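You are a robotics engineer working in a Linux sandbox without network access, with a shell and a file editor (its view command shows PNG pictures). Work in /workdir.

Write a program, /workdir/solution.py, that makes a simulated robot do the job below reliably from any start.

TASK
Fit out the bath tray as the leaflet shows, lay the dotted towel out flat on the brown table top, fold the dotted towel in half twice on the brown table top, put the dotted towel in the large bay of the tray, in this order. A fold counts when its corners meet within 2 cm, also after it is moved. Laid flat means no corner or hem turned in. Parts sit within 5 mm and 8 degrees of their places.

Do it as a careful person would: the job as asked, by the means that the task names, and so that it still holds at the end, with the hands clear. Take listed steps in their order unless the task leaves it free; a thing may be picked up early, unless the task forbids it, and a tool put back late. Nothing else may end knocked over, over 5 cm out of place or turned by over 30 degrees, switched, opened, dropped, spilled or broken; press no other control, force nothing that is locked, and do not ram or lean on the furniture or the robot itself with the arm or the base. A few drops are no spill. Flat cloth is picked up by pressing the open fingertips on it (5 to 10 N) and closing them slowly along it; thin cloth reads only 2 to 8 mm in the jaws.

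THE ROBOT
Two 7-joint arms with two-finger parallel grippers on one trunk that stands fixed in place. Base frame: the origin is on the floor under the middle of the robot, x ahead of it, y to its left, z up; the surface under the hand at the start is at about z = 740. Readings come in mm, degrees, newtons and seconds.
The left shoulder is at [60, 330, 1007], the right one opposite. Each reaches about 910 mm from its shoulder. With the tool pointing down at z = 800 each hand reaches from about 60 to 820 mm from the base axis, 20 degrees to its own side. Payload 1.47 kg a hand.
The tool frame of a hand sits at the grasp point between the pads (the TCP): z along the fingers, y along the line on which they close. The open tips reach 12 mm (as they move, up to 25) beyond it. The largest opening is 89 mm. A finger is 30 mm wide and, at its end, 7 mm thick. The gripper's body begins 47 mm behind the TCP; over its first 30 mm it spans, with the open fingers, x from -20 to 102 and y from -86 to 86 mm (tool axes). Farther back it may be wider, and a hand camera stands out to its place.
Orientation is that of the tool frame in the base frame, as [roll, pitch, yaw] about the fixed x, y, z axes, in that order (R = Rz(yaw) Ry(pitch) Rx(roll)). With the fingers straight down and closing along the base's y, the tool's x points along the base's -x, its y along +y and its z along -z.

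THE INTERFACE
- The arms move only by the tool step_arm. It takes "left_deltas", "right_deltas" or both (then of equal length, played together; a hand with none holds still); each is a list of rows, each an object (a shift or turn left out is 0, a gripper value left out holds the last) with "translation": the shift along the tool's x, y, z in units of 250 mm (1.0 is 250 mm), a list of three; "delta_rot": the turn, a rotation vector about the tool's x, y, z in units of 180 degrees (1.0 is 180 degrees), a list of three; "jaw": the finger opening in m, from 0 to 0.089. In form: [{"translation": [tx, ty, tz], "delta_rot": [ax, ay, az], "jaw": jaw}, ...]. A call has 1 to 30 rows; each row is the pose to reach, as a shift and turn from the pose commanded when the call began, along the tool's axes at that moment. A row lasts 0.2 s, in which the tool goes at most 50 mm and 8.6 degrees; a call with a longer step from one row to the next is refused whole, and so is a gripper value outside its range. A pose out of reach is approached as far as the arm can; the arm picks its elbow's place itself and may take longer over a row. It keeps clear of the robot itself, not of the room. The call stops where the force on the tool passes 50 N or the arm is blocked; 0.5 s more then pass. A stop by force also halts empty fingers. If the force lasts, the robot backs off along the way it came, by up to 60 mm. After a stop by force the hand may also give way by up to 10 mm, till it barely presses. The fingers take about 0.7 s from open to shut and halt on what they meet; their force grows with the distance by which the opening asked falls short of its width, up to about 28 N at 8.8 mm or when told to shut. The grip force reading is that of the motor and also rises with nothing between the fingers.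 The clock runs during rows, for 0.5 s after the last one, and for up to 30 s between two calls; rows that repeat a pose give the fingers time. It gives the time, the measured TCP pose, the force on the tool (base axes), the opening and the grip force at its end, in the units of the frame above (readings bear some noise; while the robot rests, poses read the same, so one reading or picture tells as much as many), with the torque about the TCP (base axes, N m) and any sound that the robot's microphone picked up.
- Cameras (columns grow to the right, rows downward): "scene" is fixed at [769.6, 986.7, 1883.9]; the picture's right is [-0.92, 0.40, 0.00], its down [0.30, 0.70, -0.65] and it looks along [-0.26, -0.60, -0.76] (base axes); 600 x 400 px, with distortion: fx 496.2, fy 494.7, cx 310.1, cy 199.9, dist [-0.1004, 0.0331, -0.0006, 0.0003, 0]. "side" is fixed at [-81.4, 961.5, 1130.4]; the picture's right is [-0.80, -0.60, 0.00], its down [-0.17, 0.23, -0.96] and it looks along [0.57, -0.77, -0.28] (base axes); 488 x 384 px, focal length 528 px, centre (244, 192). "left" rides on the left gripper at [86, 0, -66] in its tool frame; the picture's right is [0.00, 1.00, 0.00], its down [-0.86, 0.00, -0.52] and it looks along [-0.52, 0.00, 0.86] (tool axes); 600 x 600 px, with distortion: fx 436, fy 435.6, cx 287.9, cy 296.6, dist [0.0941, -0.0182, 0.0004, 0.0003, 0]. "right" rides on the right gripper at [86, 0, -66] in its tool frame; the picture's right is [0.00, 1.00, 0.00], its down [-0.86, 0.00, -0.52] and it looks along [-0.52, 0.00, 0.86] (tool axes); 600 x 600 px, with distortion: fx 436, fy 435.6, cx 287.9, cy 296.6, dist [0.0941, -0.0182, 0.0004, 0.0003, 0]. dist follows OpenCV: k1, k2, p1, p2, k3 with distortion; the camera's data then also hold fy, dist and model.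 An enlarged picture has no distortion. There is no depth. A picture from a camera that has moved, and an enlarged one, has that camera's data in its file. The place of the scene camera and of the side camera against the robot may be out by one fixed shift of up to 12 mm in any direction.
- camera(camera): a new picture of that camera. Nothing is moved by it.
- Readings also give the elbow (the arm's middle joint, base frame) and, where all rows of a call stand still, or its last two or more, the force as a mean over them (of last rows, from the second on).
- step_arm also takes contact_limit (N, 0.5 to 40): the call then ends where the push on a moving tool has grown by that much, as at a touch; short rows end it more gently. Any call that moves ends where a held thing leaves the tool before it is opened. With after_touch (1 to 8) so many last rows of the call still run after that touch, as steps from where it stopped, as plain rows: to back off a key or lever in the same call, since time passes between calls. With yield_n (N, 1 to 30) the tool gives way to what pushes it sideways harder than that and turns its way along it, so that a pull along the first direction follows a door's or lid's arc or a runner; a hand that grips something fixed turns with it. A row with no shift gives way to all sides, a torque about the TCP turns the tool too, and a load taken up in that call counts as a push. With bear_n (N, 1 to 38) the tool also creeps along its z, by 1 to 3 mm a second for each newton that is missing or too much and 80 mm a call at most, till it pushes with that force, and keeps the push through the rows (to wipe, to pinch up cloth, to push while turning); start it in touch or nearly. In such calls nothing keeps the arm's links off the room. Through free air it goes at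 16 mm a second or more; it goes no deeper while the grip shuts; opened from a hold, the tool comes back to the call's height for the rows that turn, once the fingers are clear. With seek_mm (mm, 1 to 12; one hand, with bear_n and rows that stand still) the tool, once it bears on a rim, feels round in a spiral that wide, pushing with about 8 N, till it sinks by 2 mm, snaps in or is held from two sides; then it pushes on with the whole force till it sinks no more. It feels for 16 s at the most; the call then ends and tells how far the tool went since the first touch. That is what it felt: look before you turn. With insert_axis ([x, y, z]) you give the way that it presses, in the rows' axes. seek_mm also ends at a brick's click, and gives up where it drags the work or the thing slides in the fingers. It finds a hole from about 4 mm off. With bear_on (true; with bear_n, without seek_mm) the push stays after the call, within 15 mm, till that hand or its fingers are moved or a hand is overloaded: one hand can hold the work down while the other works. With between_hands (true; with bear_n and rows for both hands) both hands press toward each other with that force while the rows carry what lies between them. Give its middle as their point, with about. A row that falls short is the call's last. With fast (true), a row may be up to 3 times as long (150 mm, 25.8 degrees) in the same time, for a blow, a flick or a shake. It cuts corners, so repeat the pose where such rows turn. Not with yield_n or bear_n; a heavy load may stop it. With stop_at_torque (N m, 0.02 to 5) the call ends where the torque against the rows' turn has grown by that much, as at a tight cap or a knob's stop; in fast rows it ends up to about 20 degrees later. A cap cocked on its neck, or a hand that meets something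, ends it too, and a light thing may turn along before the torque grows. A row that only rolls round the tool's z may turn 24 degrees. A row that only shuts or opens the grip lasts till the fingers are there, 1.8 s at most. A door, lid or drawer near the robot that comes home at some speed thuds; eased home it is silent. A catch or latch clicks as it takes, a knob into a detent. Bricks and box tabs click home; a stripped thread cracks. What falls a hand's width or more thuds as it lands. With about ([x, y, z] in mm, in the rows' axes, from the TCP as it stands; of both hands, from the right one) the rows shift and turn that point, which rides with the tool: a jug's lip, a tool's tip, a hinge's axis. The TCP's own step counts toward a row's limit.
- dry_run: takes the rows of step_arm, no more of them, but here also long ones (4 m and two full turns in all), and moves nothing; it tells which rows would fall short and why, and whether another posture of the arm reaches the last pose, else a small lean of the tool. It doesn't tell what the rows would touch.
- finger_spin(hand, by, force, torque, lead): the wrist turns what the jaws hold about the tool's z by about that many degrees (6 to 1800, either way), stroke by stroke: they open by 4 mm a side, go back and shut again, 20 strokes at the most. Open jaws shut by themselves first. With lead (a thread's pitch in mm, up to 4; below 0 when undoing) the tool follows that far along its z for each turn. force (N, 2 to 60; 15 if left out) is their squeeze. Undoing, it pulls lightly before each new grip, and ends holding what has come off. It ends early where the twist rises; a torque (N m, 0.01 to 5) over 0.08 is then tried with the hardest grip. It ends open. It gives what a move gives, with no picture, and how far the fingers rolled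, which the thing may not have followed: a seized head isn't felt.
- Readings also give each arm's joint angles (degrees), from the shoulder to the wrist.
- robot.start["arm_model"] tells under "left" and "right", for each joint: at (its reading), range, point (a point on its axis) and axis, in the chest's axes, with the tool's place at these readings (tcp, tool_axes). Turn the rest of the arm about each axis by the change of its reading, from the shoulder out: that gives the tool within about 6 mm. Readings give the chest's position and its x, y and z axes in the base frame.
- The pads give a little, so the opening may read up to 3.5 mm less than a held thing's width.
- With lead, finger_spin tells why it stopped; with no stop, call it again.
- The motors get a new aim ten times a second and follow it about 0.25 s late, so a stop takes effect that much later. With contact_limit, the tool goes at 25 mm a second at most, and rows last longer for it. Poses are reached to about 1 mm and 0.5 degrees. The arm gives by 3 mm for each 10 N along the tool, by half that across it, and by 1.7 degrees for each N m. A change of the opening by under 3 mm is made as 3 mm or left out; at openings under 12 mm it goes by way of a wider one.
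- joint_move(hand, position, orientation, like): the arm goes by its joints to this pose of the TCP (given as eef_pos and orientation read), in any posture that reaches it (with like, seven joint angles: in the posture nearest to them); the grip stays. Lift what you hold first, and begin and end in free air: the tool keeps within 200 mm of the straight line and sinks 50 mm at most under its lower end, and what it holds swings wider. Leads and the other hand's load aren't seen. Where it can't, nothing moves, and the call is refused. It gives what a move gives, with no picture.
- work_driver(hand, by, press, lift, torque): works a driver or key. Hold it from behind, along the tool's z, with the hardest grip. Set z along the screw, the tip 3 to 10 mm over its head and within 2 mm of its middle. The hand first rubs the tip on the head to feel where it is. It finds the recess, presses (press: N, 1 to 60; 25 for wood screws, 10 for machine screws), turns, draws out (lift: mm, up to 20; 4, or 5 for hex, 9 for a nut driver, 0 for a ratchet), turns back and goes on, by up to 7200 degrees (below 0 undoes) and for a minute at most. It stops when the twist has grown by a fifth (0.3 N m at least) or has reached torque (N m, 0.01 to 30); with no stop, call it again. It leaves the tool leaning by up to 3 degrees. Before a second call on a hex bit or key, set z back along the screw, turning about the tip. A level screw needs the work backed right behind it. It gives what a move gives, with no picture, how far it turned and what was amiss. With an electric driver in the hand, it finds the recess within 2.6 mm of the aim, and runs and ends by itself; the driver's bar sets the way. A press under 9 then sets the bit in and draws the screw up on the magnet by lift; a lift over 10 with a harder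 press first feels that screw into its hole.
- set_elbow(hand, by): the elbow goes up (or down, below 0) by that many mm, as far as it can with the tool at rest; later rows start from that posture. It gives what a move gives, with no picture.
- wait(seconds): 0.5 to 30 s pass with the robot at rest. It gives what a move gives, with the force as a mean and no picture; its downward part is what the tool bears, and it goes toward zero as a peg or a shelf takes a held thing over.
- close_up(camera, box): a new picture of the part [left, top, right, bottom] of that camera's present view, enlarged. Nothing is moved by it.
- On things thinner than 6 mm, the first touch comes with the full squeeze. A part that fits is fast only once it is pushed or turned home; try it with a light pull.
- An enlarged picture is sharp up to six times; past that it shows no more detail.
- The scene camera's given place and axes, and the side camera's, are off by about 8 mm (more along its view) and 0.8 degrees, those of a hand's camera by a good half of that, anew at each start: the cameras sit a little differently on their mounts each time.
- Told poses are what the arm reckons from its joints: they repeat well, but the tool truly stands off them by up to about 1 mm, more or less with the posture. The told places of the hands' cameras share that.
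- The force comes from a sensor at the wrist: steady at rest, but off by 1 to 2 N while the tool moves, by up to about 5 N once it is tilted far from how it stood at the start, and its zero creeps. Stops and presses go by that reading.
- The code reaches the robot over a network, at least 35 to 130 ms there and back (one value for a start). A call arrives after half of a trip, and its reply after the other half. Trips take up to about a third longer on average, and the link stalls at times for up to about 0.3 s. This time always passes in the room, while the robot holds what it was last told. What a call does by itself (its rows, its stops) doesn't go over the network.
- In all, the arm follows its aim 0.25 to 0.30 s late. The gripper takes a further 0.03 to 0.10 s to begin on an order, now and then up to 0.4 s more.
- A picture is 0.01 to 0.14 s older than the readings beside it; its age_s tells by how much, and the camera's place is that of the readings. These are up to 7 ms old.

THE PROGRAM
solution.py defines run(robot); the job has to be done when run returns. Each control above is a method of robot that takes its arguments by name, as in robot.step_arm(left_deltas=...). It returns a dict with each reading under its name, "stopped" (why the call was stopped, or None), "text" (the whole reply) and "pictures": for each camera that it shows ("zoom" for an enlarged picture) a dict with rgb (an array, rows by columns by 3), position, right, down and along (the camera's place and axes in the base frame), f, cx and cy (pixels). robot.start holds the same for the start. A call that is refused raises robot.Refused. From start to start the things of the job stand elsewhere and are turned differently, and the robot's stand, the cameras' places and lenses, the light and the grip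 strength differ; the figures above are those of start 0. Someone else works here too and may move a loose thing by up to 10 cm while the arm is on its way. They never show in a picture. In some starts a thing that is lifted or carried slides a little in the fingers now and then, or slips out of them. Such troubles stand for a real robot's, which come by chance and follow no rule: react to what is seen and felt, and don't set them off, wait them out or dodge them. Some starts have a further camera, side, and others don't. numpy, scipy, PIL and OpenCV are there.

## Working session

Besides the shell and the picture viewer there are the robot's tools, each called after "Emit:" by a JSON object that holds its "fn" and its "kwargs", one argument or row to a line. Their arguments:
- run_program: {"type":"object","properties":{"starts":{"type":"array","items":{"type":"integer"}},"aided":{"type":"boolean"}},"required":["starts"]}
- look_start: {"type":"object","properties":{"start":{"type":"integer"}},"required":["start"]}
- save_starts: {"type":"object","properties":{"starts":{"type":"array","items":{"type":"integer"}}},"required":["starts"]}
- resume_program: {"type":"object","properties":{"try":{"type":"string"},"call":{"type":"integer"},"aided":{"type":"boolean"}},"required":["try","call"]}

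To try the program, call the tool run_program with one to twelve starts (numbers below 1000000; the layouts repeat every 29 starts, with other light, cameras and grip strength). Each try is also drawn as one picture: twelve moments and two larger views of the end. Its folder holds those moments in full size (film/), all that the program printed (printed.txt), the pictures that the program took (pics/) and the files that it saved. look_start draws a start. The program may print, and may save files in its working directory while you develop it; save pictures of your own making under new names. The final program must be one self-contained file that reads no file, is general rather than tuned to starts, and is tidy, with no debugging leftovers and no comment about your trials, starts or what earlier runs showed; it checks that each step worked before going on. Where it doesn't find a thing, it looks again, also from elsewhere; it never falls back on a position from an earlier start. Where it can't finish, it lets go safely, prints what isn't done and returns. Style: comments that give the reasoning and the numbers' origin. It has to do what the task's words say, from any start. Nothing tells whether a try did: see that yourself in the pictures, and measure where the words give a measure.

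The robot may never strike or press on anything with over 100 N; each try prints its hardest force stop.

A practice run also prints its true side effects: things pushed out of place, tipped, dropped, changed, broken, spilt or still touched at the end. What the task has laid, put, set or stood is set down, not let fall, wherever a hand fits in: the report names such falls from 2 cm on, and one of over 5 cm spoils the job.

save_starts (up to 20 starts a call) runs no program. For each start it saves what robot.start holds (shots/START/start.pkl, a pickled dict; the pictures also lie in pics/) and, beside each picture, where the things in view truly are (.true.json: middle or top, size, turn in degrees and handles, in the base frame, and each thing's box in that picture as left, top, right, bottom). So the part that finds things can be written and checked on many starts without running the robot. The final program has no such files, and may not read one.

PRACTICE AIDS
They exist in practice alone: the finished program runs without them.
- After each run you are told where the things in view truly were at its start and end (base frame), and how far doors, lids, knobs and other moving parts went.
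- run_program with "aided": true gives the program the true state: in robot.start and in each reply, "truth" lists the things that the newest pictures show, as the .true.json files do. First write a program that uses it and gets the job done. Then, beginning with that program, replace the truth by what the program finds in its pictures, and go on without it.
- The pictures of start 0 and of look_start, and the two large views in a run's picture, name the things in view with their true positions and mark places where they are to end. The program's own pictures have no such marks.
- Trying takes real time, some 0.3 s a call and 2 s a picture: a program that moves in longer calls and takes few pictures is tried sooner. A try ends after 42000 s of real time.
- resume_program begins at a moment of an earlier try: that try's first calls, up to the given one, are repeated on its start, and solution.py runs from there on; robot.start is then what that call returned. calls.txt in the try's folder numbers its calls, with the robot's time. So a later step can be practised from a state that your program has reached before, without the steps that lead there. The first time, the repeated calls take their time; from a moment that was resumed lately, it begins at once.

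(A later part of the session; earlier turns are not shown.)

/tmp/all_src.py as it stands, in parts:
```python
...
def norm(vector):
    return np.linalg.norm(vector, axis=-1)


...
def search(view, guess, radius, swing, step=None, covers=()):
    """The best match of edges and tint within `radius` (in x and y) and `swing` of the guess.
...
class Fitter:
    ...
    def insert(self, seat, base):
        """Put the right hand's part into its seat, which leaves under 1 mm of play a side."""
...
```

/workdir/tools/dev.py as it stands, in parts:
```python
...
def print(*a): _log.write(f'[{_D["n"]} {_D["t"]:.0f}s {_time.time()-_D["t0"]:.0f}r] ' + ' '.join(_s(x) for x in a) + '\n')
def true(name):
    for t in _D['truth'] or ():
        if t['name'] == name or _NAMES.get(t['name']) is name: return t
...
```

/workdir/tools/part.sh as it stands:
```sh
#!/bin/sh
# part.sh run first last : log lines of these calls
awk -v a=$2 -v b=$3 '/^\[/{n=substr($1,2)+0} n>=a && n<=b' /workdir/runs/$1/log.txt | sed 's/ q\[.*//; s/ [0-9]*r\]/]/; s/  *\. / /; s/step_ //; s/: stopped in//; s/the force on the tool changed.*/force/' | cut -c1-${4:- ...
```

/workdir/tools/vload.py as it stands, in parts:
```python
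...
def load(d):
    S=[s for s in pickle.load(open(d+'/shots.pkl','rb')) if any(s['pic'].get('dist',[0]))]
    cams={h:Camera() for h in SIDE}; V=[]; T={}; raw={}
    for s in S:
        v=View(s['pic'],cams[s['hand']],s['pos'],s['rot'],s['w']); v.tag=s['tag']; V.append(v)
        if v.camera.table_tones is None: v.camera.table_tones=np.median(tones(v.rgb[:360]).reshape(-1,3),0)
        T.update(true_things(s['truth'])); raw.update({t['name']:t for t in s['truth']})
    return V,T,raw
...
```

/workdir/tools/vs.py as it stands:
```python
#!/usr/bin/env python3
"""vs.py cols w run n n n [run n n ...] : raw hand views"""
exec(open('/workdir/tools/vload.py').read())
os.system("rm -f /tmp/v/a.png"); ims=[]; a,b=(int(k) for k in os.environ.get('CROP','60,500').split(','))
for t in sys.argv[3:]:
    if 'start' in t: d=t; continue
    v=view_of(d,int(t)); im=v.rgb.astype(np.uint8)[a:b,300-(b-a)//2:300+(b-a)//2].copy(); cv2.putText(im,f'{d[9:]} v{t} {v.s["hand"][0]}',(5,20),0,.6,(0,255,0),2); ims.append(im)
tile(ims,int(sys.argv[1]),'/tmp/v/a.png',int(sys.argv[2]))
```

View /tmp/v/a.png

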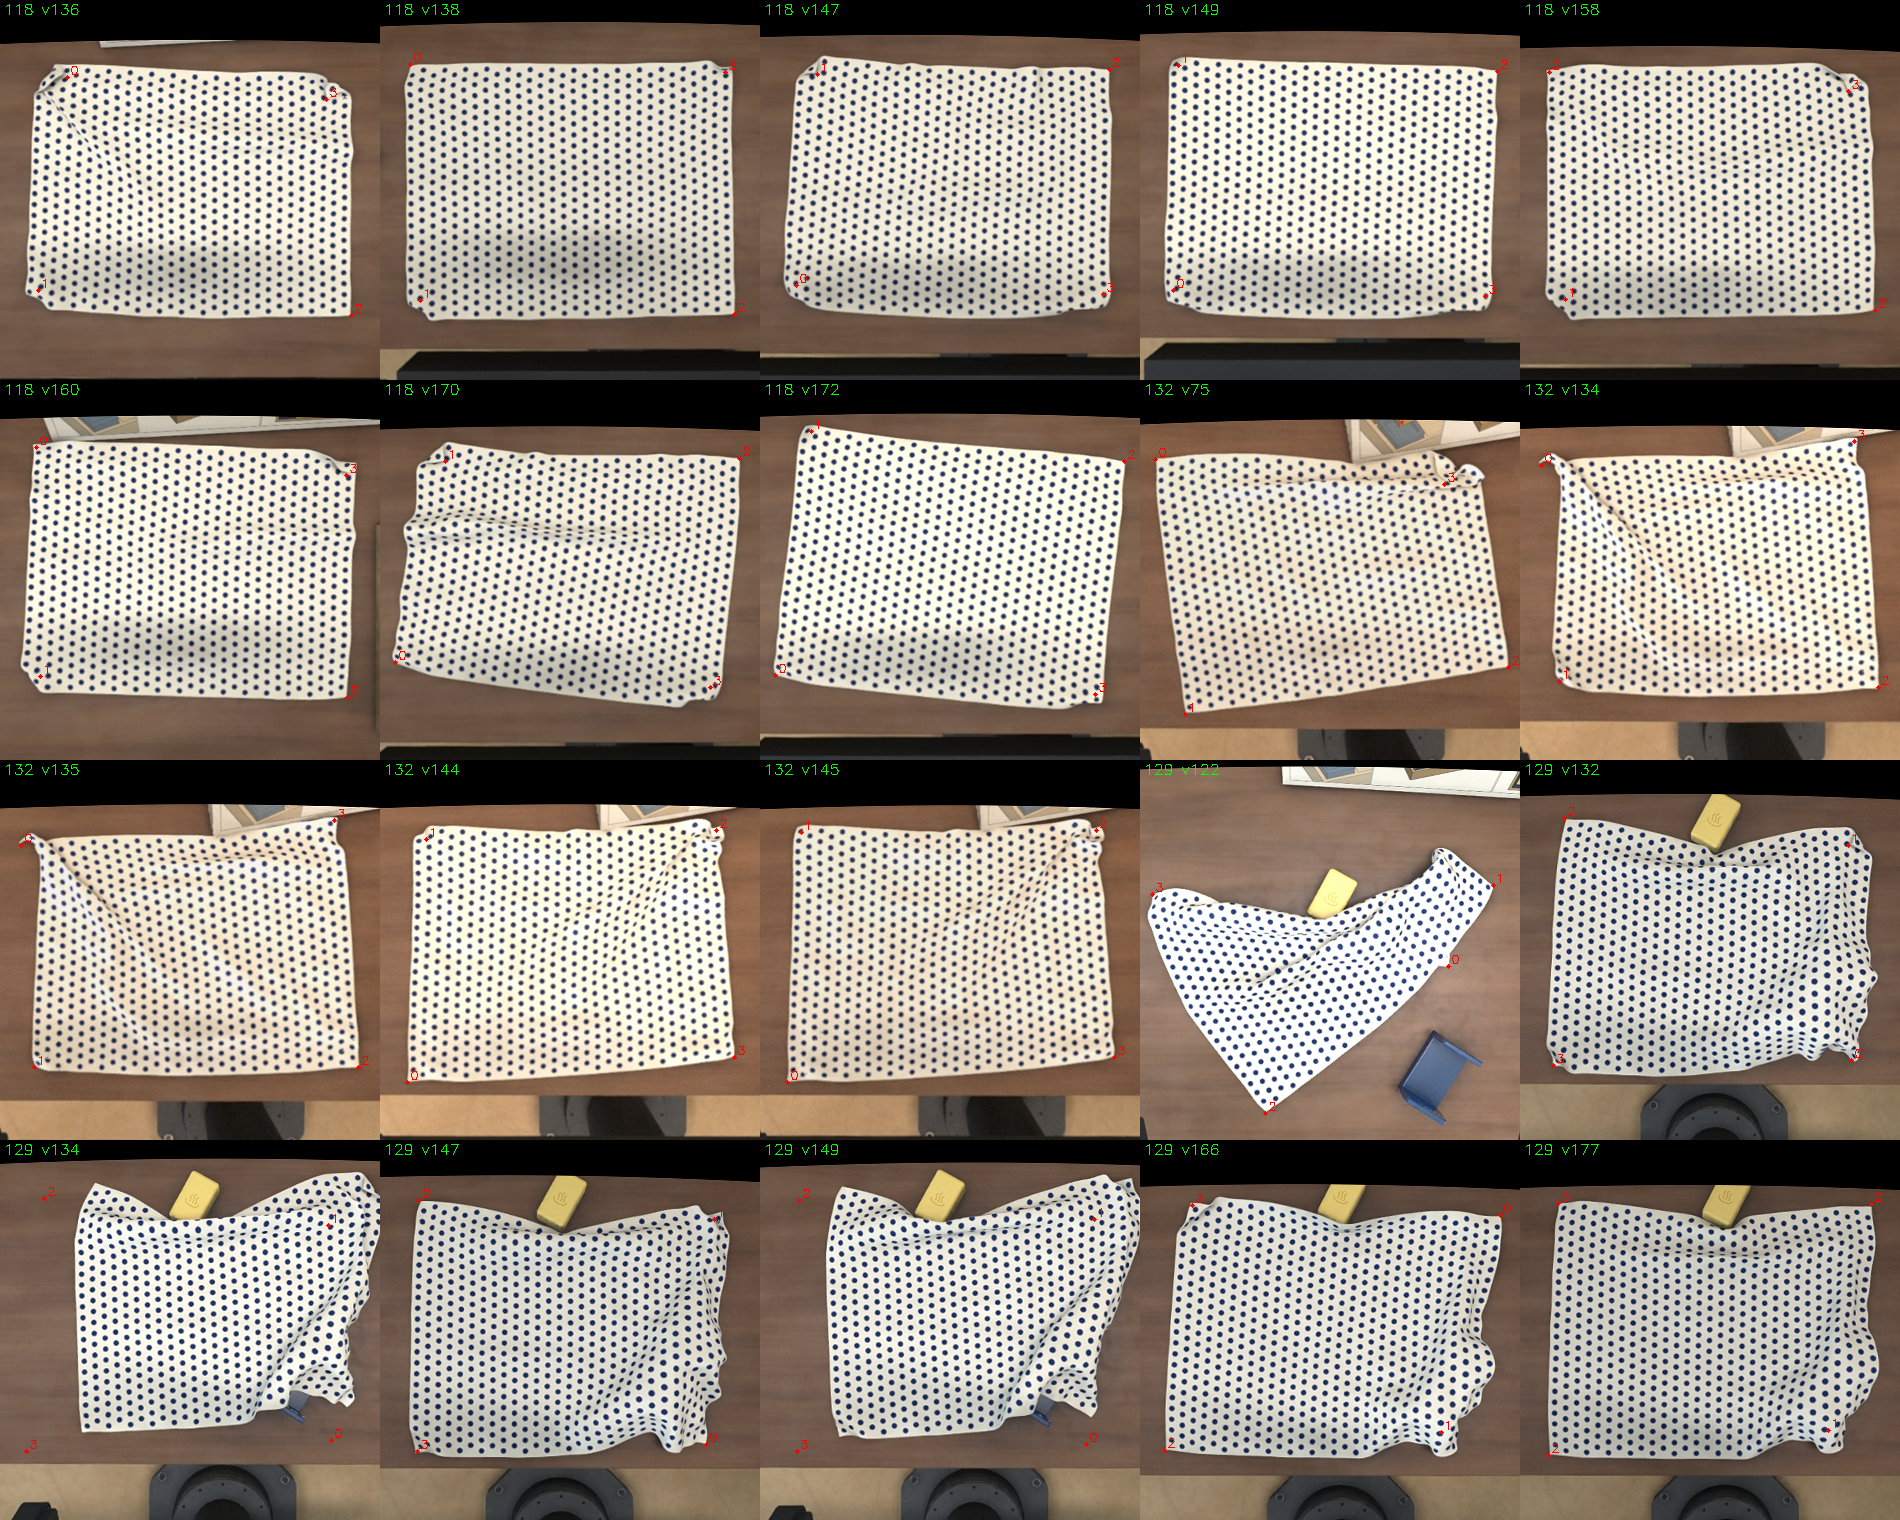

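```bash
cd /workdir; tools/part.sh 032_start141 56 68 150 | grep -v "load off" | head -30; echo ==122; grep -E "spot white|white bottle.*true" runs/032_start122/log.txt | head -5 | cut -c1-150; tools/part.sh 032_start122 211 225 150 | grep -v look; echo ==124; grep -A7 surveyed runs/032_start124/log.txt | cut -c1-200
```

```text
[56 124s]   look right view16
[56 124s]   recheck True <tray [525.0,-349.2,761.0] y0.2 t0.0 s1.34> true[525.0,-350.0,761.0] y0.0 t0
[56 124s]   confirm view16 <bottle stand [571.8,-240.4,771.0] y0.4 t0.0 s0.75> shift [0.0,0.7,-0.0] true[573.0,-241.0,771.0] y180.0 t0
[56 124s] SEATED <bottle stand [571.7,-241.0,771.0] y0.2 t0.0 s-1.00> true[573.0,-241.0,771.0] y180.0 t0
[56 124s] > pick left <green bottle [632.1,432.1,785.0] y66.4 t0.0 s-1.00> [632.1,432.1,806.6,186.4,0.0,0.0]
[57 128s] r8 [365.0,-541.9,1019.1,-234.1,-0.3,0.0] F[0.3,-0.5,-0.2] w88.4 g0
[58 131s] l8 [631.0,434.7,874.2,186.7,-0.1,0.1] F[0.0,0.1,-0.2] w88.8 g0
[59 131s]   look left view17
[59 131s]   recheck True <green bottle [632.0,431.2,785.0] y67.6 t0.0 s1.00> true[632.0,432.0,785.0] y-17.0 t0
[60 133s] l1 [631.1,433.4,874.2,186.4,-0.1,0.1] F[-0.2,-0.1,0.1] w61.9 g0
[61 134s] l1 [632.7,430.7,872.6,187.7,-0.1,0.1] F[-0.2,-0.2,-0.1] w61.9 g0
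[62 137s] l14 [632.1,431.3,806.6,187.7,-0.1,-0.3] F[0.0,-0.3,0.5] w61.9 g0
[63 137s]   look left view18
[63 137s]   recheck True <green bottle [631.6,431.1,785.0] y67.5 t0.0 s0.90> true[632.0,432.0,785.0] y-17.0 t0
[64 139s] l1 [632.0,431.5,806.6,187.7,-0.1,-0.3] F[-0.4,-0.1,0.5] w30.9 g28
[65 140s] l1 [631.6,432.0,831.1,187.8,-0.1,-0.4] F[0.6,0.5,-0.6] w30.9 g28
[65 140s] > set_down left <green bottle [417.0,-120.0,785.0] y0.0 t0.0 s-1.00>
[66 145s] l20 [417.9,-114.1,918.1,120.7,-0.2,0.2] F[-0.2,0.1,-0.7] w30.9 g28
[66 145s] Trying again: the left hand fell short.
[66 145s] > recover
[66 145s] > set_down left <green bottle [552.0,210.0,785.0] y0.0 t0.0 s-1.00>
[67 148s] l11 [553.2,208.2,832.8,120.1,-0.1,-0.1] F[-0.2,0.3,-0.9] w30.9 g28
[68 152s] l11 [552.2,209.9,806.6,119.7,-0.3,-0.2] F[0.3,0.1,0.4] w30.9 g28
[68 152s] stopped row 11 (left hand): force
[68 152s]   lowered to 2.0
==122
[13 18s 70r]   spot white bottle <white bottle [639.5,13.8,785.0] y17.3 t0.0 s0.83> true[629.0,18.0,785.0] y131.0 t0
      <white bottle [628.9,19.0,785.0] y35.6 t0.0 s-1.00> true[629.0,18.0,785.0] y131.0 t0 
[74 154s 507r]   recheck False <white bottle [628.9,19.0,785.0] y35.6 t0.0 s-1.00> true[629.0,18.0,785.0] y131.0 t0
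[83 169s 558r]   spot white bottle <white bottle [629.0,18.6,785.0] y0.0 t0.0 s0.93> true[629.0,18.0,785.0] y131.0 t0
[86 178s 584r]   recheck False <white bottle [629.0,18.6,785.0] y0.0 t0.0 s0.93> true[629.0,18.0,785.0] y131.0 t0
[211 413s] l14 [771.4,93.1,878.3,252.2,15.2,-4.9] F[0.3,0.3,0.0] w88.8 g0
[212 413s]   recheck True <soap [786.7,86.5,753.0] y73.3 t0.0 s1.18> true[787.0,86.0,753.0] y253.0 t0
[213 415s] l1 [771.5,93.5,876.9,252.2,15.2,-4.9] F[0.0,0.3,-0.2] w68.0 g0
[214 416s] l2 [771.8,90.4,806.4,253.3,15.3,-4.7] F[0.2,0.3,0.4] w68.0 g0
[215 418s] l8 [781.6,88.2,769.1,253.2,15.3,-4.6] F[0.8,1.0,1.7] w68.0 g0
[216 418s]   recheck False <soap [786.7,86.5,753.0] y73.3 t0.0 s1.18> true[882.0,95.0,753.0] y252.0 t0
[217 420s] l1 [781.4,87.7,767.4,253.1,15.2,-4.5] F[0.0,0.1,-0.4] w0.0 g18
[217 420s] Trying again: the jaws did not close on the soap.
[217 420s] > recover
[218 422s] l1 [781.4,87.7,767.5,253.1,15.2,-4.5] F[0.0,0.3,-0.2] w14.1 g0
[219 423s] l3 [768.6,91.8,876.0,253.1,15.3,-4.6] F[0.2,0.1,0.2] w14.1 g0
[220 426s] r10 [597.3,-390.3,979.0,-195.2,0.0,0.0] F[-0.8,-0.1,0.1] w88.8 g0
[221 426s]   recheck True <tray [524.4,-459.4,761.0] y-0.5 t0.0 s1.30> true[526.0,-450.0,761.0] y0.0 t0
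[221 426s] > pick left <soap [786.7,86.5,753.0] y73.3 t0.0 s1.18> [781.9,87.9,768.4,253.3,15.3,-4.6]
[222 428s] r7 [362.9,-542.8,1019.8,-223.9,0.3,0.2] F[0.0,0.4,0.3] w88.8 g0
[223 430s] l1 [770.4,91.4,875.1,253.4,15.6,-4.8] F[0.0,0.1,-0.2] w88.8 g0
[224 430s]   recheck True <soap [881.1,95.5,753.0] y71.8 t0.0 s1.15> true[882.0,95.0,753.0] y252.0 t0
[224 430s] Trying again: the soap has moved.
[224 430s] > recover
[225 433s] r7 [595.3,-401.5,977.3,-195.0,-0.1,-0.1] F[-0.2,0.0,0.2] w88.8 g0
==124
[26 62s 220r] surveyed {left:[1.1,6.1,2.9,-0.0,0.0,-0.4],right:[-5.6,-1.1,-7.8,0.3,0.5,0.5]} edge 398.0 leaflet [[898.5,-328.9],[887.5,94.9]] 
      <tray [574.8,-292.4,761.0] y-1.0 t0.0 s-1.00> true[575.0,-300.0,761.0] y0.0 t0 
      <soap [811.1,355.4,753.0] y-23.0 t0.0 s-1.00> true[810.0,355.0,753.0] y157.0 t0 
      <soap dish [713.6,188.1,765.0] y-48.3 t0.0 s-1.00> true[714.0,187.0,765.0] y132.0 t0 
      <green bottle [487.1,169.1,785.0] y2.2 t0.0 s-1.00> true[487.0,169.0,785.0] y112.0 t0 
      <orange bottle [675.1,412.3,785.0] y-7.3 t0.0 s-1.00> true[674.0,412.0,785.0] y130.0 t0 
      <white bottle [461.2,439.3,785.0] y0.1 t0.0 s-1.00> true[461.0,438.0,785.0] y120.0 t0 
      <bottle stand [499.7,285.0,765.0] y55.7 t0.0 s-1.00> true[499.0,284.0,765.0] y236.0 t0
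```

```bash
cd /workdir && for f in runs/0{09,27,32}_start*/log.txt; do grep -B4 -A0 "stopped: .*left the tool" $f | grep -E "step_|load off|stopped|> (set_down|insert)" | sed -E 's/ q\[.*//; s/ [0-9]+r\]/]/; s/  +\. / /; s/step_ //; s/stopped: stopped in (row [0-9]+).*/LEFT \1\n/; s/F\[[^]]*\]//; s/<([a-z ]+) \[.*/\1/; s/\.[0-9]//g' | tr '\n' ' ' | sed "s/  \[/\n   [/g; s|^|$(echo $f | cut -d/ -f2) |"; echo; done | grep LEFT | cut -c1-250
```

```text
027_start100 [34 84s] load off [1,-0,0] tilt 0 [34 84s] > set_down left bottle stand [35 86s] l16 [612,289,896,129,-0,0]  w0 g21 [35 86s] load off [-18,-59,115] tilt 0 [35 86s] LEFT row 6
   [35 86s] Trying again: the move was LEFT row 6  
027_start115 [62 143s] load off [-0,0,-0] tilt 0 [62 143s] > set_down left green bottle [63 145s] l19 [615,341,921,207,-0,0]  w0 g21 [63 145s] load off [40,-37,114] tilt 0 [63 145s] LEFT row 5
   [63 145s] Trying again: the move was LEFT row 5
   [169 343s] load off [0,-0,-0] tilt 0 [169 343s] > set_down left soap dish [170 345s] l17 [654,182,896,106,-0,-0]  w0 g17 [170 345s] load off [-8,-8,115] tilt 0 [170 345s] LEFT row 4
   [170 345s] Trying again: the move was LEFT row 4
   [226 461s] load off [0,-1,25] tilt 0 [226 461s] > insert soap [227 461s] r8 [474,-61,795,-180,-0,-0]  w0 g16 [227 461s] load off [-0,-0,26] tilt 0 [227 461s] LEFT row 1
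   [227 461s] Trying again: the move was LEFT row 1
   [283 571s] l13 [569,137,766,269,0,-0]  w1 g27 [284 572s] l2 [569,139,784,269,0,0]  w1 g26 [285 576s] l14 [484,212,1084,180,0,0]  w0 g17 [285 576s] LEFT row 14
   [285 576s] Trying again: the move was LEFT row 14  
027_start89 [90 190s] load off [-0,-0,0] tilt 0 [90 190s] > set_down left white bottle [91 192s] l4 [315,225,829,164,-0,0]  w0 g18 [91 192s] load off [98,-53,22] tilt 1 [91 192s] LEFT row 4
   [91 192s] Trying again: the move was LEFT row 4  
027_start92 [194 400s] load off [-0,0,-0] tilt 0 [194 400s] > insert soap [195 403s] r17 [441,-273,902,-180,-0,0]  w0 g18 [195 403s] load off [4,-82,133] tilt 0 [195 403s] LEFT row 14
   [195 403s] Trying again: the move was LEFT row 14  
027_start96 [61 127s] load off [0,0,0] tilt 0 [61 127s] > insert green bottle [62 130s] r13 [540,-162,892,-154,0,0]  w0 g20 [62 130s] load off [20,-88,86] tilt 0 [62 130s] LEFT row 10
   [62 130s] Trying again: the move was LEFT row 10  
032_start116 [205 395s] load off [0,-0,0] tilt 0 [205 395s] > set_down left soap [206 398s] l18 [549,175,884,143,-0,0]  w0 g16 [206 398s] load off [-49,-48,115] tilt 0 [206 398s] LEFT row 11
   [206 398s] Trying again: the move was LEFT row 11  
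032_start119 [228 418s] load off [0,0,0] tilt 0 [228 418s] > set_down left soap [229 420s] l8 [494,200,794,183,-0,-0]  w0 g21 [229 420s] load off [73,-75,24] tilt 0 [229 420s] LEFT row 7
   [229 420s] Trying again: the move was LEFT row 7
   [249 447s] l4 [462,165,795,179,-0,0]  w36 g2 [249 447s] load off [0,0,25] tilt 0 [250 448s] l11 [462,165,793,179,0,-0]  w0 g20 [250 448s] load off [-0,0,24] tilt 0 [250 448s] LEFT row 1  
032_start122 [343 653s] l2 [602,-3,815,112,-8,-3]  w50 g1 [344 654s] l3 [602,-3,815,112,-8,-3]  w50 g0 [344 654s] LEFT row 3
   [345 662s] l12 [582,-10,815,112,-14,-5]  w30 g11 [345 662s] LEFT row 12  
032_start125 [35 82s] load off [0,0,14] tilt 1 [35 82s] > set_down left bottle stand [36 84s] l15 [676,278,896,236,0,0]  w0 g21 [36 84s] load off [54,-138,116] tilt 180 [36 84s] LEFT row 5
   [36 84s] Trying again: the move was LEFT row 5  
032_start129 [138 280s] load off [0,-0,-0] tilt 0 [138 280s] > insert orange bottle [139 283s] r18 [638,-338,939,-173,-0,0]  w0 g15 [139 283s] load off [-15,-75,132] tilt 2 [139 283s] LEFT row 15
   [139 283s] Trying again: the move was LEFT row 15
   [191 368s] load off [0,-0,0] tilt 0 [191 368s] > insert soap dish [192 370s] r18 [498,-56,907,-180,0,-0]  w0 g12 [192 370s] load off [31,30,112] tilt 88 [192 370s] LEFT row 8
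   [192 370s] Trying again: the move was LEFT row 8  
032_start132 [173 341s] l1 [685,493,769,233,0,0]  w38 g28 [174 342s] l1 [685,493,793,233,0,0]  w27 g0 [174 342s] load off [0,0,24] tilt 0 [174 342s] LEFT row 1
   [174 342s] Trying again: the move was LEFT row 1
   [174 342s] > set_down left soap [175 343s] l9 [679,484,793,232,0,0]  w0 g22 [175 343s] load off [11,0,24] tilt 0 [175 343s] LEFT row 1
   [175 343s] Trying again: the move was LEFT row 1
   [193 370s] l1 [687,493,768,233,-0,0]  w38 g28 [194 371s] l1 [687,493,792,233,-0,0]  w0 g20 [194 371s] load off [-0,1,24] tilt 0 [194 371s] LEFT row 1
   [194 371s] Trying again: the move was LEFT row 1  
```

```bash
cd /workdir
grep -E "^\[(57|66) " runs/032_start141/log.txt | grep step_ | cut -c1-170; grep -n "^6[5-6]\b" runs/032_start141/calls.txt | cut -c1-300; grep -E "look left" runs/032_start122/log.txt | sed -n '12,18p' | tr '\n' ' '; grep -B1 "recheck False <white" runs/032_start122/log.txt | head -2 | cut -c1-100; grep -E "^\[(39|4[0-9]|5[0-2]) .*(look|recheck|spot)" runs/032_start125/log.txt | cut -c1-150;  grep -E "^\[(19[3-9]|20[0-9]|21[0-8]) .*(look|spot)" runs/032_start129/log.txt | cut -c1-130 | sed 's/.*look//' | tr '\n' ' '
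```

```text
[57 128s 418r]   . step_ r8 [365.0,-541.9,1019.1,-234.1,-0.3,0.0] F[0.3,-0.5,-0.2] w88.4 g0 q[-28,-21,-6,129,-2,72,21]
[66 145s 481r]   . step_ l20 [417.9,-114.1,918.1,120.7,-0.2,0.2] F[-0.2,0.1,-0.7] w30.9 g28 q[175,-62,-91,92,-62,88,27]
65:65 139.8 s step_arm
66:66 144.8 s step_arm
[91 188s 610r]   look left view28 [93 191s 617r]   look left view29 [95 194s 623r]   look left view30 [103 213s 670r]   look left view33 [105 215s 678r]   look left view34 [107 217s 685r]   look left view35 [115 233s 730r]   look left view38 [74 154s 507r]   look right view21
[74 154s 507r]   recheck False <white bottle [628.9,19.0,785.0] y35.6 t0.0 s-1.00> true[629.0,18.0,7
[41 93s 301r]   look left view14
[43 96s 308r]   look left view15
[45 99s 315r]   look left view16
[45 99s 318r]   spot bottle stand <bottle stand [602.3,403.0,765.0] y45.9 t0.0 s0.43> true[592.0,401.0,765.0] y226.0 t180
[47 106s 336r]   look left view17
[47 106s 337r]   recheck True <bottle stand [600.2,399.5,765.0] y46.3 t0.0 s0.32> true[592.0,401.0,765.0] y226.0 t180
[51 112s 351r]   look left view18
[51 112s 353r]   recheck False <bottle stand [600.2,399.5,765.0] y46.3 t0.0 s0.32> true[592.0,401.0,765.0] y226.0 t180
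 right view47  left view48  left view49  left view50 [201 386s 1187r]   spot soap dish None true[529.0,-87.0,770.0] y20.0 t88  right view51  right view52 [206 397s 1222r]   spot soap dish None true[529.0,-87.0,770.0] y20.0 t88  left view53  left view54  left view55 [213 413s 1265r]   spot soap dish None true[529.0,-87.0,770.0] y20.0 t88  right view56  right view57 [218 424s 1295r]   spot soap dish None true[529.0,-87.0,770.0] y20.0 t88 
```

```bash
cd /workdir && CROP=0,600 python3 tools/vs.py 4 440 032_start122 21 032_start125 14 15 17 032_start129 47 50 52 57; grep -E "^\[([1-9]|[1-6][0-9]) " runs/032_start141/log.txt | grep -E " l[0-9]" | sed -E 's/.*\. (step_|joint) (l[0-9]+) \[([0-9-]+)\.[0-9],([0-9-]+)\.[0-9],([0-9-]+)\.[0-9],([0-9-]+).* q(\[[^]]*\]).*/\1 \3,\4,\5,\6 \7/' | head -8
```

```text
step_ 478,237,1100,-0 [81,-27,-46,112,-19,88,-141]
joint 461,329,1128,180 [32,-34,-23,125,-17,67,14]
step_ 461,329,1128,179 [32,-34,-23,125,-17,67,14]
step_ 691,420,1100,180 [28,16,-45,88,20,56,-20]
step_ 651,160,1103,180 [51,10,-36,94,-2,53,18]
step_ 468,359,946,49 [54,-18,-54,131,-17,60,-121]
step_ 539,353,947,119 [49,6,-53,116,5,61,-67]
step_ 566,430,948,200 [47,20,-65,108,20,65,-6]
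```

View /tmp/v/a.png

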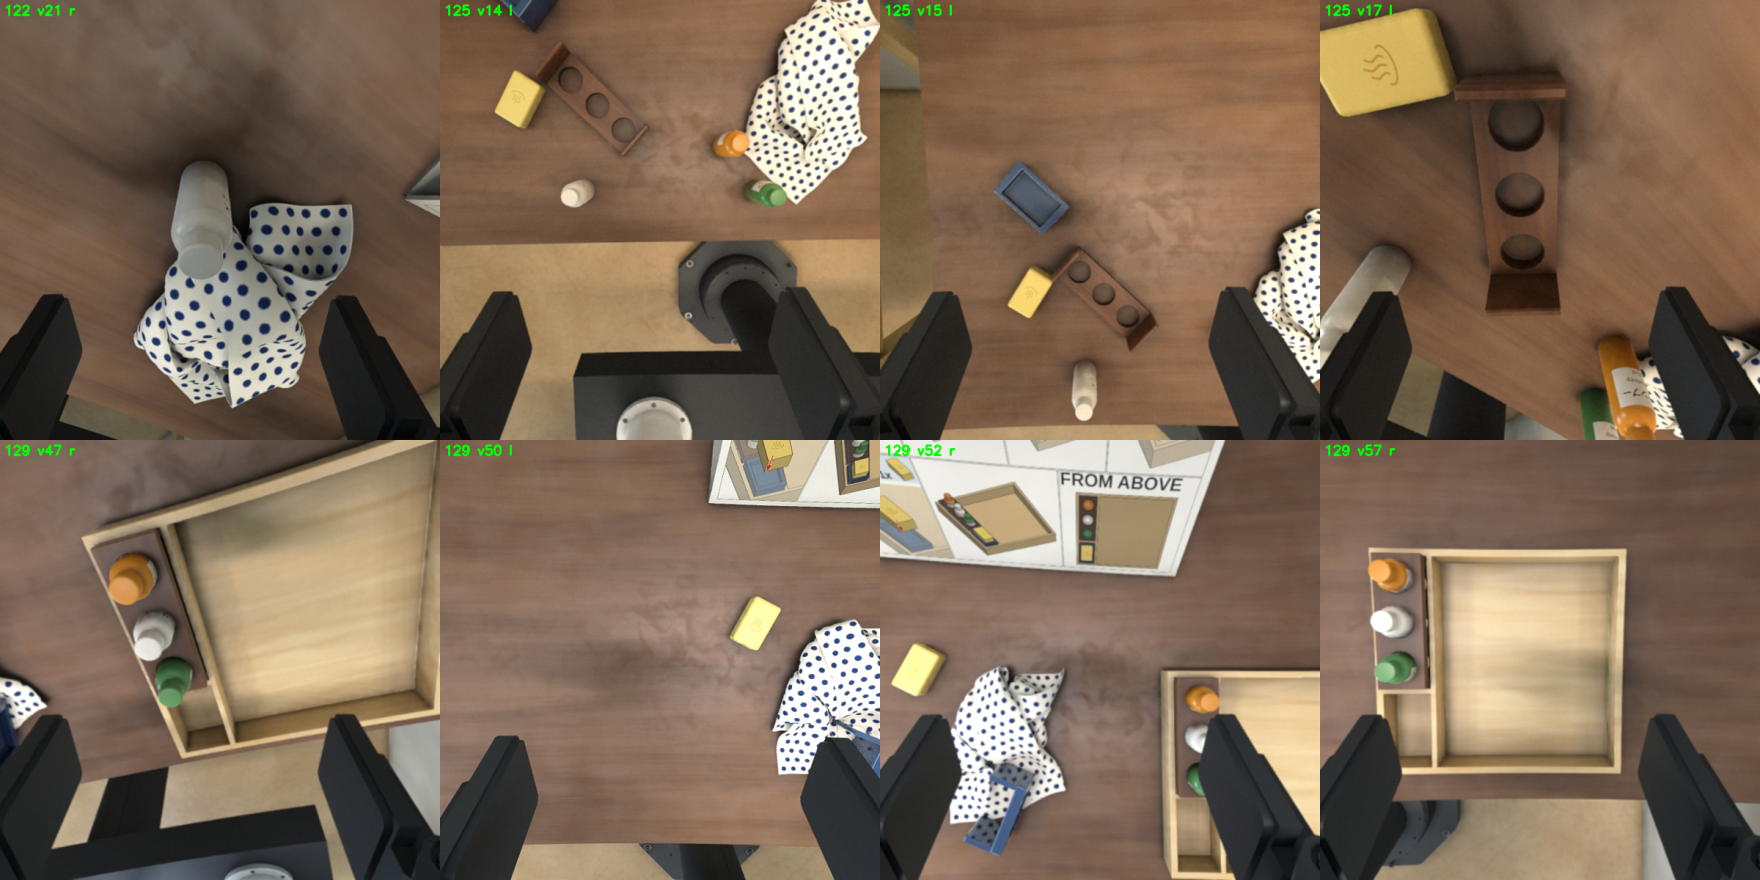

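```bash
cd /workdir && python3 - <<'E'
import pickle,re,glob,numpy as np
s=pickle.load(open(glob.glob('shots/*/start.pkl')[0],'rb')); m=s['arm_model']['left']
print([ (k, v if k!='joints' else '') for k,v in m.items()][:3] if isinstance(m,dict) else '')
J=m['joints'] if isinstance(m,dict) and 'joints' in m else m
print([j['range'] for j in J])
for f in sorted(glob.glob('runs/032_start*/log.txt')):
    out=[]
    for h in 'lr':
        Q=np.array([eval(x) for x in re.findall(r' %s\d+ \[[^\]]*\] F\[[^\]]*\] w\S+ g\S+ q(\[[^\]]*\])'%h,open(f).read())])
        out.append(f"{h} q1 {Q[:,0].min()},{Q[:,0].max()} q2 {Q[:,1].min()},{Q[:,1].max()} q3 {Q[:,2].min()},{Q[:,2].max()} q5 {Q[:,4].min()},{Q[:,4].max()} q6 {Q[:,5].min()},{Q[:,5].max()}")
    print(f[14:17],' | '.join(out))
E
grep -E "^\[([2-6][0-9]) " runs/032_start141/log.txt | grep -E " l[0-9]" | sed -E 's/.*\. (step_|joint) (l[0-9]+) \[([0-9-]+)\.[0-9],([0-9-]+)\.[0-9],([0-9-]+)\.[0-9],([0-9-]+).* q(\[[^]]*\]).*/\3,\4,\5,\6 \7/' | awk 'NR<3||NR==7||NR==8||NR==12||NR==13||NR>17' | head -12; grep -l set_elbow exp/* runs/*/calls.txt | head
```

```text
[('at', [39.02, -17.77, -15.17, 122.43, -4.75, 74.83, -154.11]), ('range', [[-175.0, 175.0], [-116.0, 118.0], [-175.0, 175.0], [-3.0, 181.0], [-175.0, 175.0], [-95.0, 178.0], [-175.0, 175.0]]), ('point', [[60.0, 330.0, 0.0], [60.0, 330.0, 0.0], [-9.5, 386.3, 279.0], [36.7, 366.6, 294.5], [355.3, 219.8, 279.2], [355.3, 219.8, 279.2], [423.7, 186.7, 182.2]])]
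363,542,1018,223 [30,-38,-51,128,-29,80,36]
564,185,872,104 [139,-35,-114,110,-37,61,-34]
565,186,806,104 [143,-40,-120,112,-44,54,-30]
416,-106,805,120 [175,-62,-106,101,-64,71,28]
363,541,1020,205 [62,-72,-55,123,-54,106,41]
631,434,874,186 [115,-71,-90,92,-72,90,34]
631,432,831,187 [115,-74,-93,94,-74,86,36]
417,-114,918,120 [175,-62,-91,92,-62,88,27]
553,208,832,120 [126,-73,-90,112,-74,84,-2]
552,209,806,119 [126,-74,-92,113,-76,82,-2]
552,209,806,119 [126,-74,-92,113,-76,82,-2]
exp/k2.pyTraceback (most recent call last):
  File "<stdin>", line 5, in <module>
TypeError: string indices must be integers, not 'str'
```

```bash
cd /workdir; cat > tools/rk.py <<'E'
#!/usr/bin/env python3
"""rk.py NNN : errors of rechecks against the truth"""
import re,glob,sys,numpy as np
for f in sorted(glob.glob(f'/workdir/runs/{sys.argv[1]}_start*/log.txt')):
    out={}; z=0
    for l in open(f):
        m=re.search(r'step_ ([lr])\d+ \[([^\]]*)\]',l)
        if m: z=float(m.group(2).split(',')[2])
        m=re.search(r'look (\w)',l)
        if m: h=m.group(1)
        m=re.search(r'recheck (\w+) <([a-z ]+) (\[.*?\]) .* s(\S+)> true(\[.*?\])',l)
        if m:
            e=np.linalg.norm((np.array(eval(m.group(3)))-eval(m.group(5)))[:2])
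            k='T' if m.group(2)=='tray' else h+('H' if z>840 else 'G')
            out.setdefault(k,[]).append((f'{e:.0f}' if m.group(1)=='True' else 'x')+(m.group(2).split()[-1][0]+m.group(2)[0] if (e>3.5 or m.group(1)!='True') and k!='T' else ''))
    print(f.split('start')[1][:3],' '.join(f"{k}:{','.join(v[:14])}" for k,v in sorted(out.items())))
E
python3 tools/rk.py 032
```

```text
116 T:1,1,1,1,9,5,8,1,9 lG:0,0,1,0,1,1,2 lH:0,0,0,0,0,0,1 rG:1,1,xbw,1,1,1 rH:1,1,1,1,1,0
118 T:1,1,1,1,1,10,6,3,1,1,1 lG:1,0,xbw,1,1 lH:1,0,1,0,0 rG:1,1,1,0,1,0 rH:1,1,2,2,1,0
119 T:1,1,0,1,1,2,1,0,13,1,12,0,12,1 lG:1,0,xbw,xbo,0,1,1 lH:1,1,0,0,0,0,0 rG:2,2,1,6bo,5bo,5bo,6bo,5bo,1,0 rH:2,1,1,1,1,1,2,1,1,1
121 T:1,1,1,1,1,10,3,10,24,1,11,1,10,1 lG:2,xbw,xbo,1,1 lH:0,0,1,0,1 rG:1,2,xbw,xbo,1,xss rH:1,0,xbw,1,1,1,0
122 T:1,1,1,2,2,10,1,11,1,10,2,10,2,10 lG:xbg,xbo,1,xss lH:1,1,0,1,1 rG:0,1,xbo,1 rH:0,1,xbw,xbw,xbw,xbw,xbw,xbw,xbw,0,1
124 T:15,16,14,14,14,14,16,14,14,14,14 lG:1 lH:1 rG:11sb,11sb,13sb,10sb,13sb rH:16sb,14sb,15sb,15sb,14sb,15sb
125 T:1,1,1,1,2,2,1,2 lG:1,xsb,1,1 lH:1,8sb,xsb,xsb,xsb,xsb,xsb,1,0 rG:571ds,565ss rH:572ds,565ss
127 T:1,1,0,0,10,3,10,24,26,26,27,56,46 lG:1,1,2,1,1,2 lH:1,0,1,1,0,1 rG:1,1,0,1,1,1 rH:2,1,1,1,1,1
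129 T:1,1,1,1,1,1,1,1,1,1 lG:1,2,xbw,xbo,0 lH:0,1,1,1,0 rG:1,0,xbw,xbo,1,1 rH:1,1,1,0,2,1
132 T:1,2,1,1,1,1,10,2,10,1,10,1 lG:1,0,1,1,2,1 lH:1,0,1,2,1,1,1,1 rG:0,1,0,1,2,1 rH:1,1,1,1,1,1
138 T:1,1,1,1,10,4,4,1 lG:1,2,0,1 lH:1,1,1,2 rG:1,2,2,1,1,1 rH:1,1,2,1,1,1
141 T:1,1,0,1,1,1,1,1,1,1,1,1,1,11 lG:0,1,1,1,1,2,1,1,1,1,1,1,1,2 lH:0,1,1,1,1,1,1,1,1,1,1,1,2,1 rG:0,1,1,1,1 rH:1,0,1,0,0
```

```bash
cd /workdir
cp -r src old/src_032; cat tools/sub.py; cat > /tmp/e1.py <<'E'
import sys; sys.path.insert(0,'/workdir/tools')
from sub import *
E
grep -c "look" runs/032_start124/log.txt; for d in runs/032_start*; do sed -n '1,/surveyed/p' $d/log.txt | grep look | sed -E 's/.*look (.).* view/\1/' | tr '\n' ' '; echo; done | sort | uniq -c
```

```text
def sub(f,a,b,c=1):
    f='/workdir/'+f; s=open(f).read(); assert a in s,(f,a); open(f,'w').write(s.replace(a,b,c))
def between(f,a,b,new):
    f='/workdir/'+f; s=open(f).read(); i=s.index(a); j=s.index(b,i+1) if b else len(s); open(f,'w').write(s[:i]+new+s[j:])
122
     12 r0 r1 l2 l3 l4 l5 l6 l7 r8 r9 r10 
```

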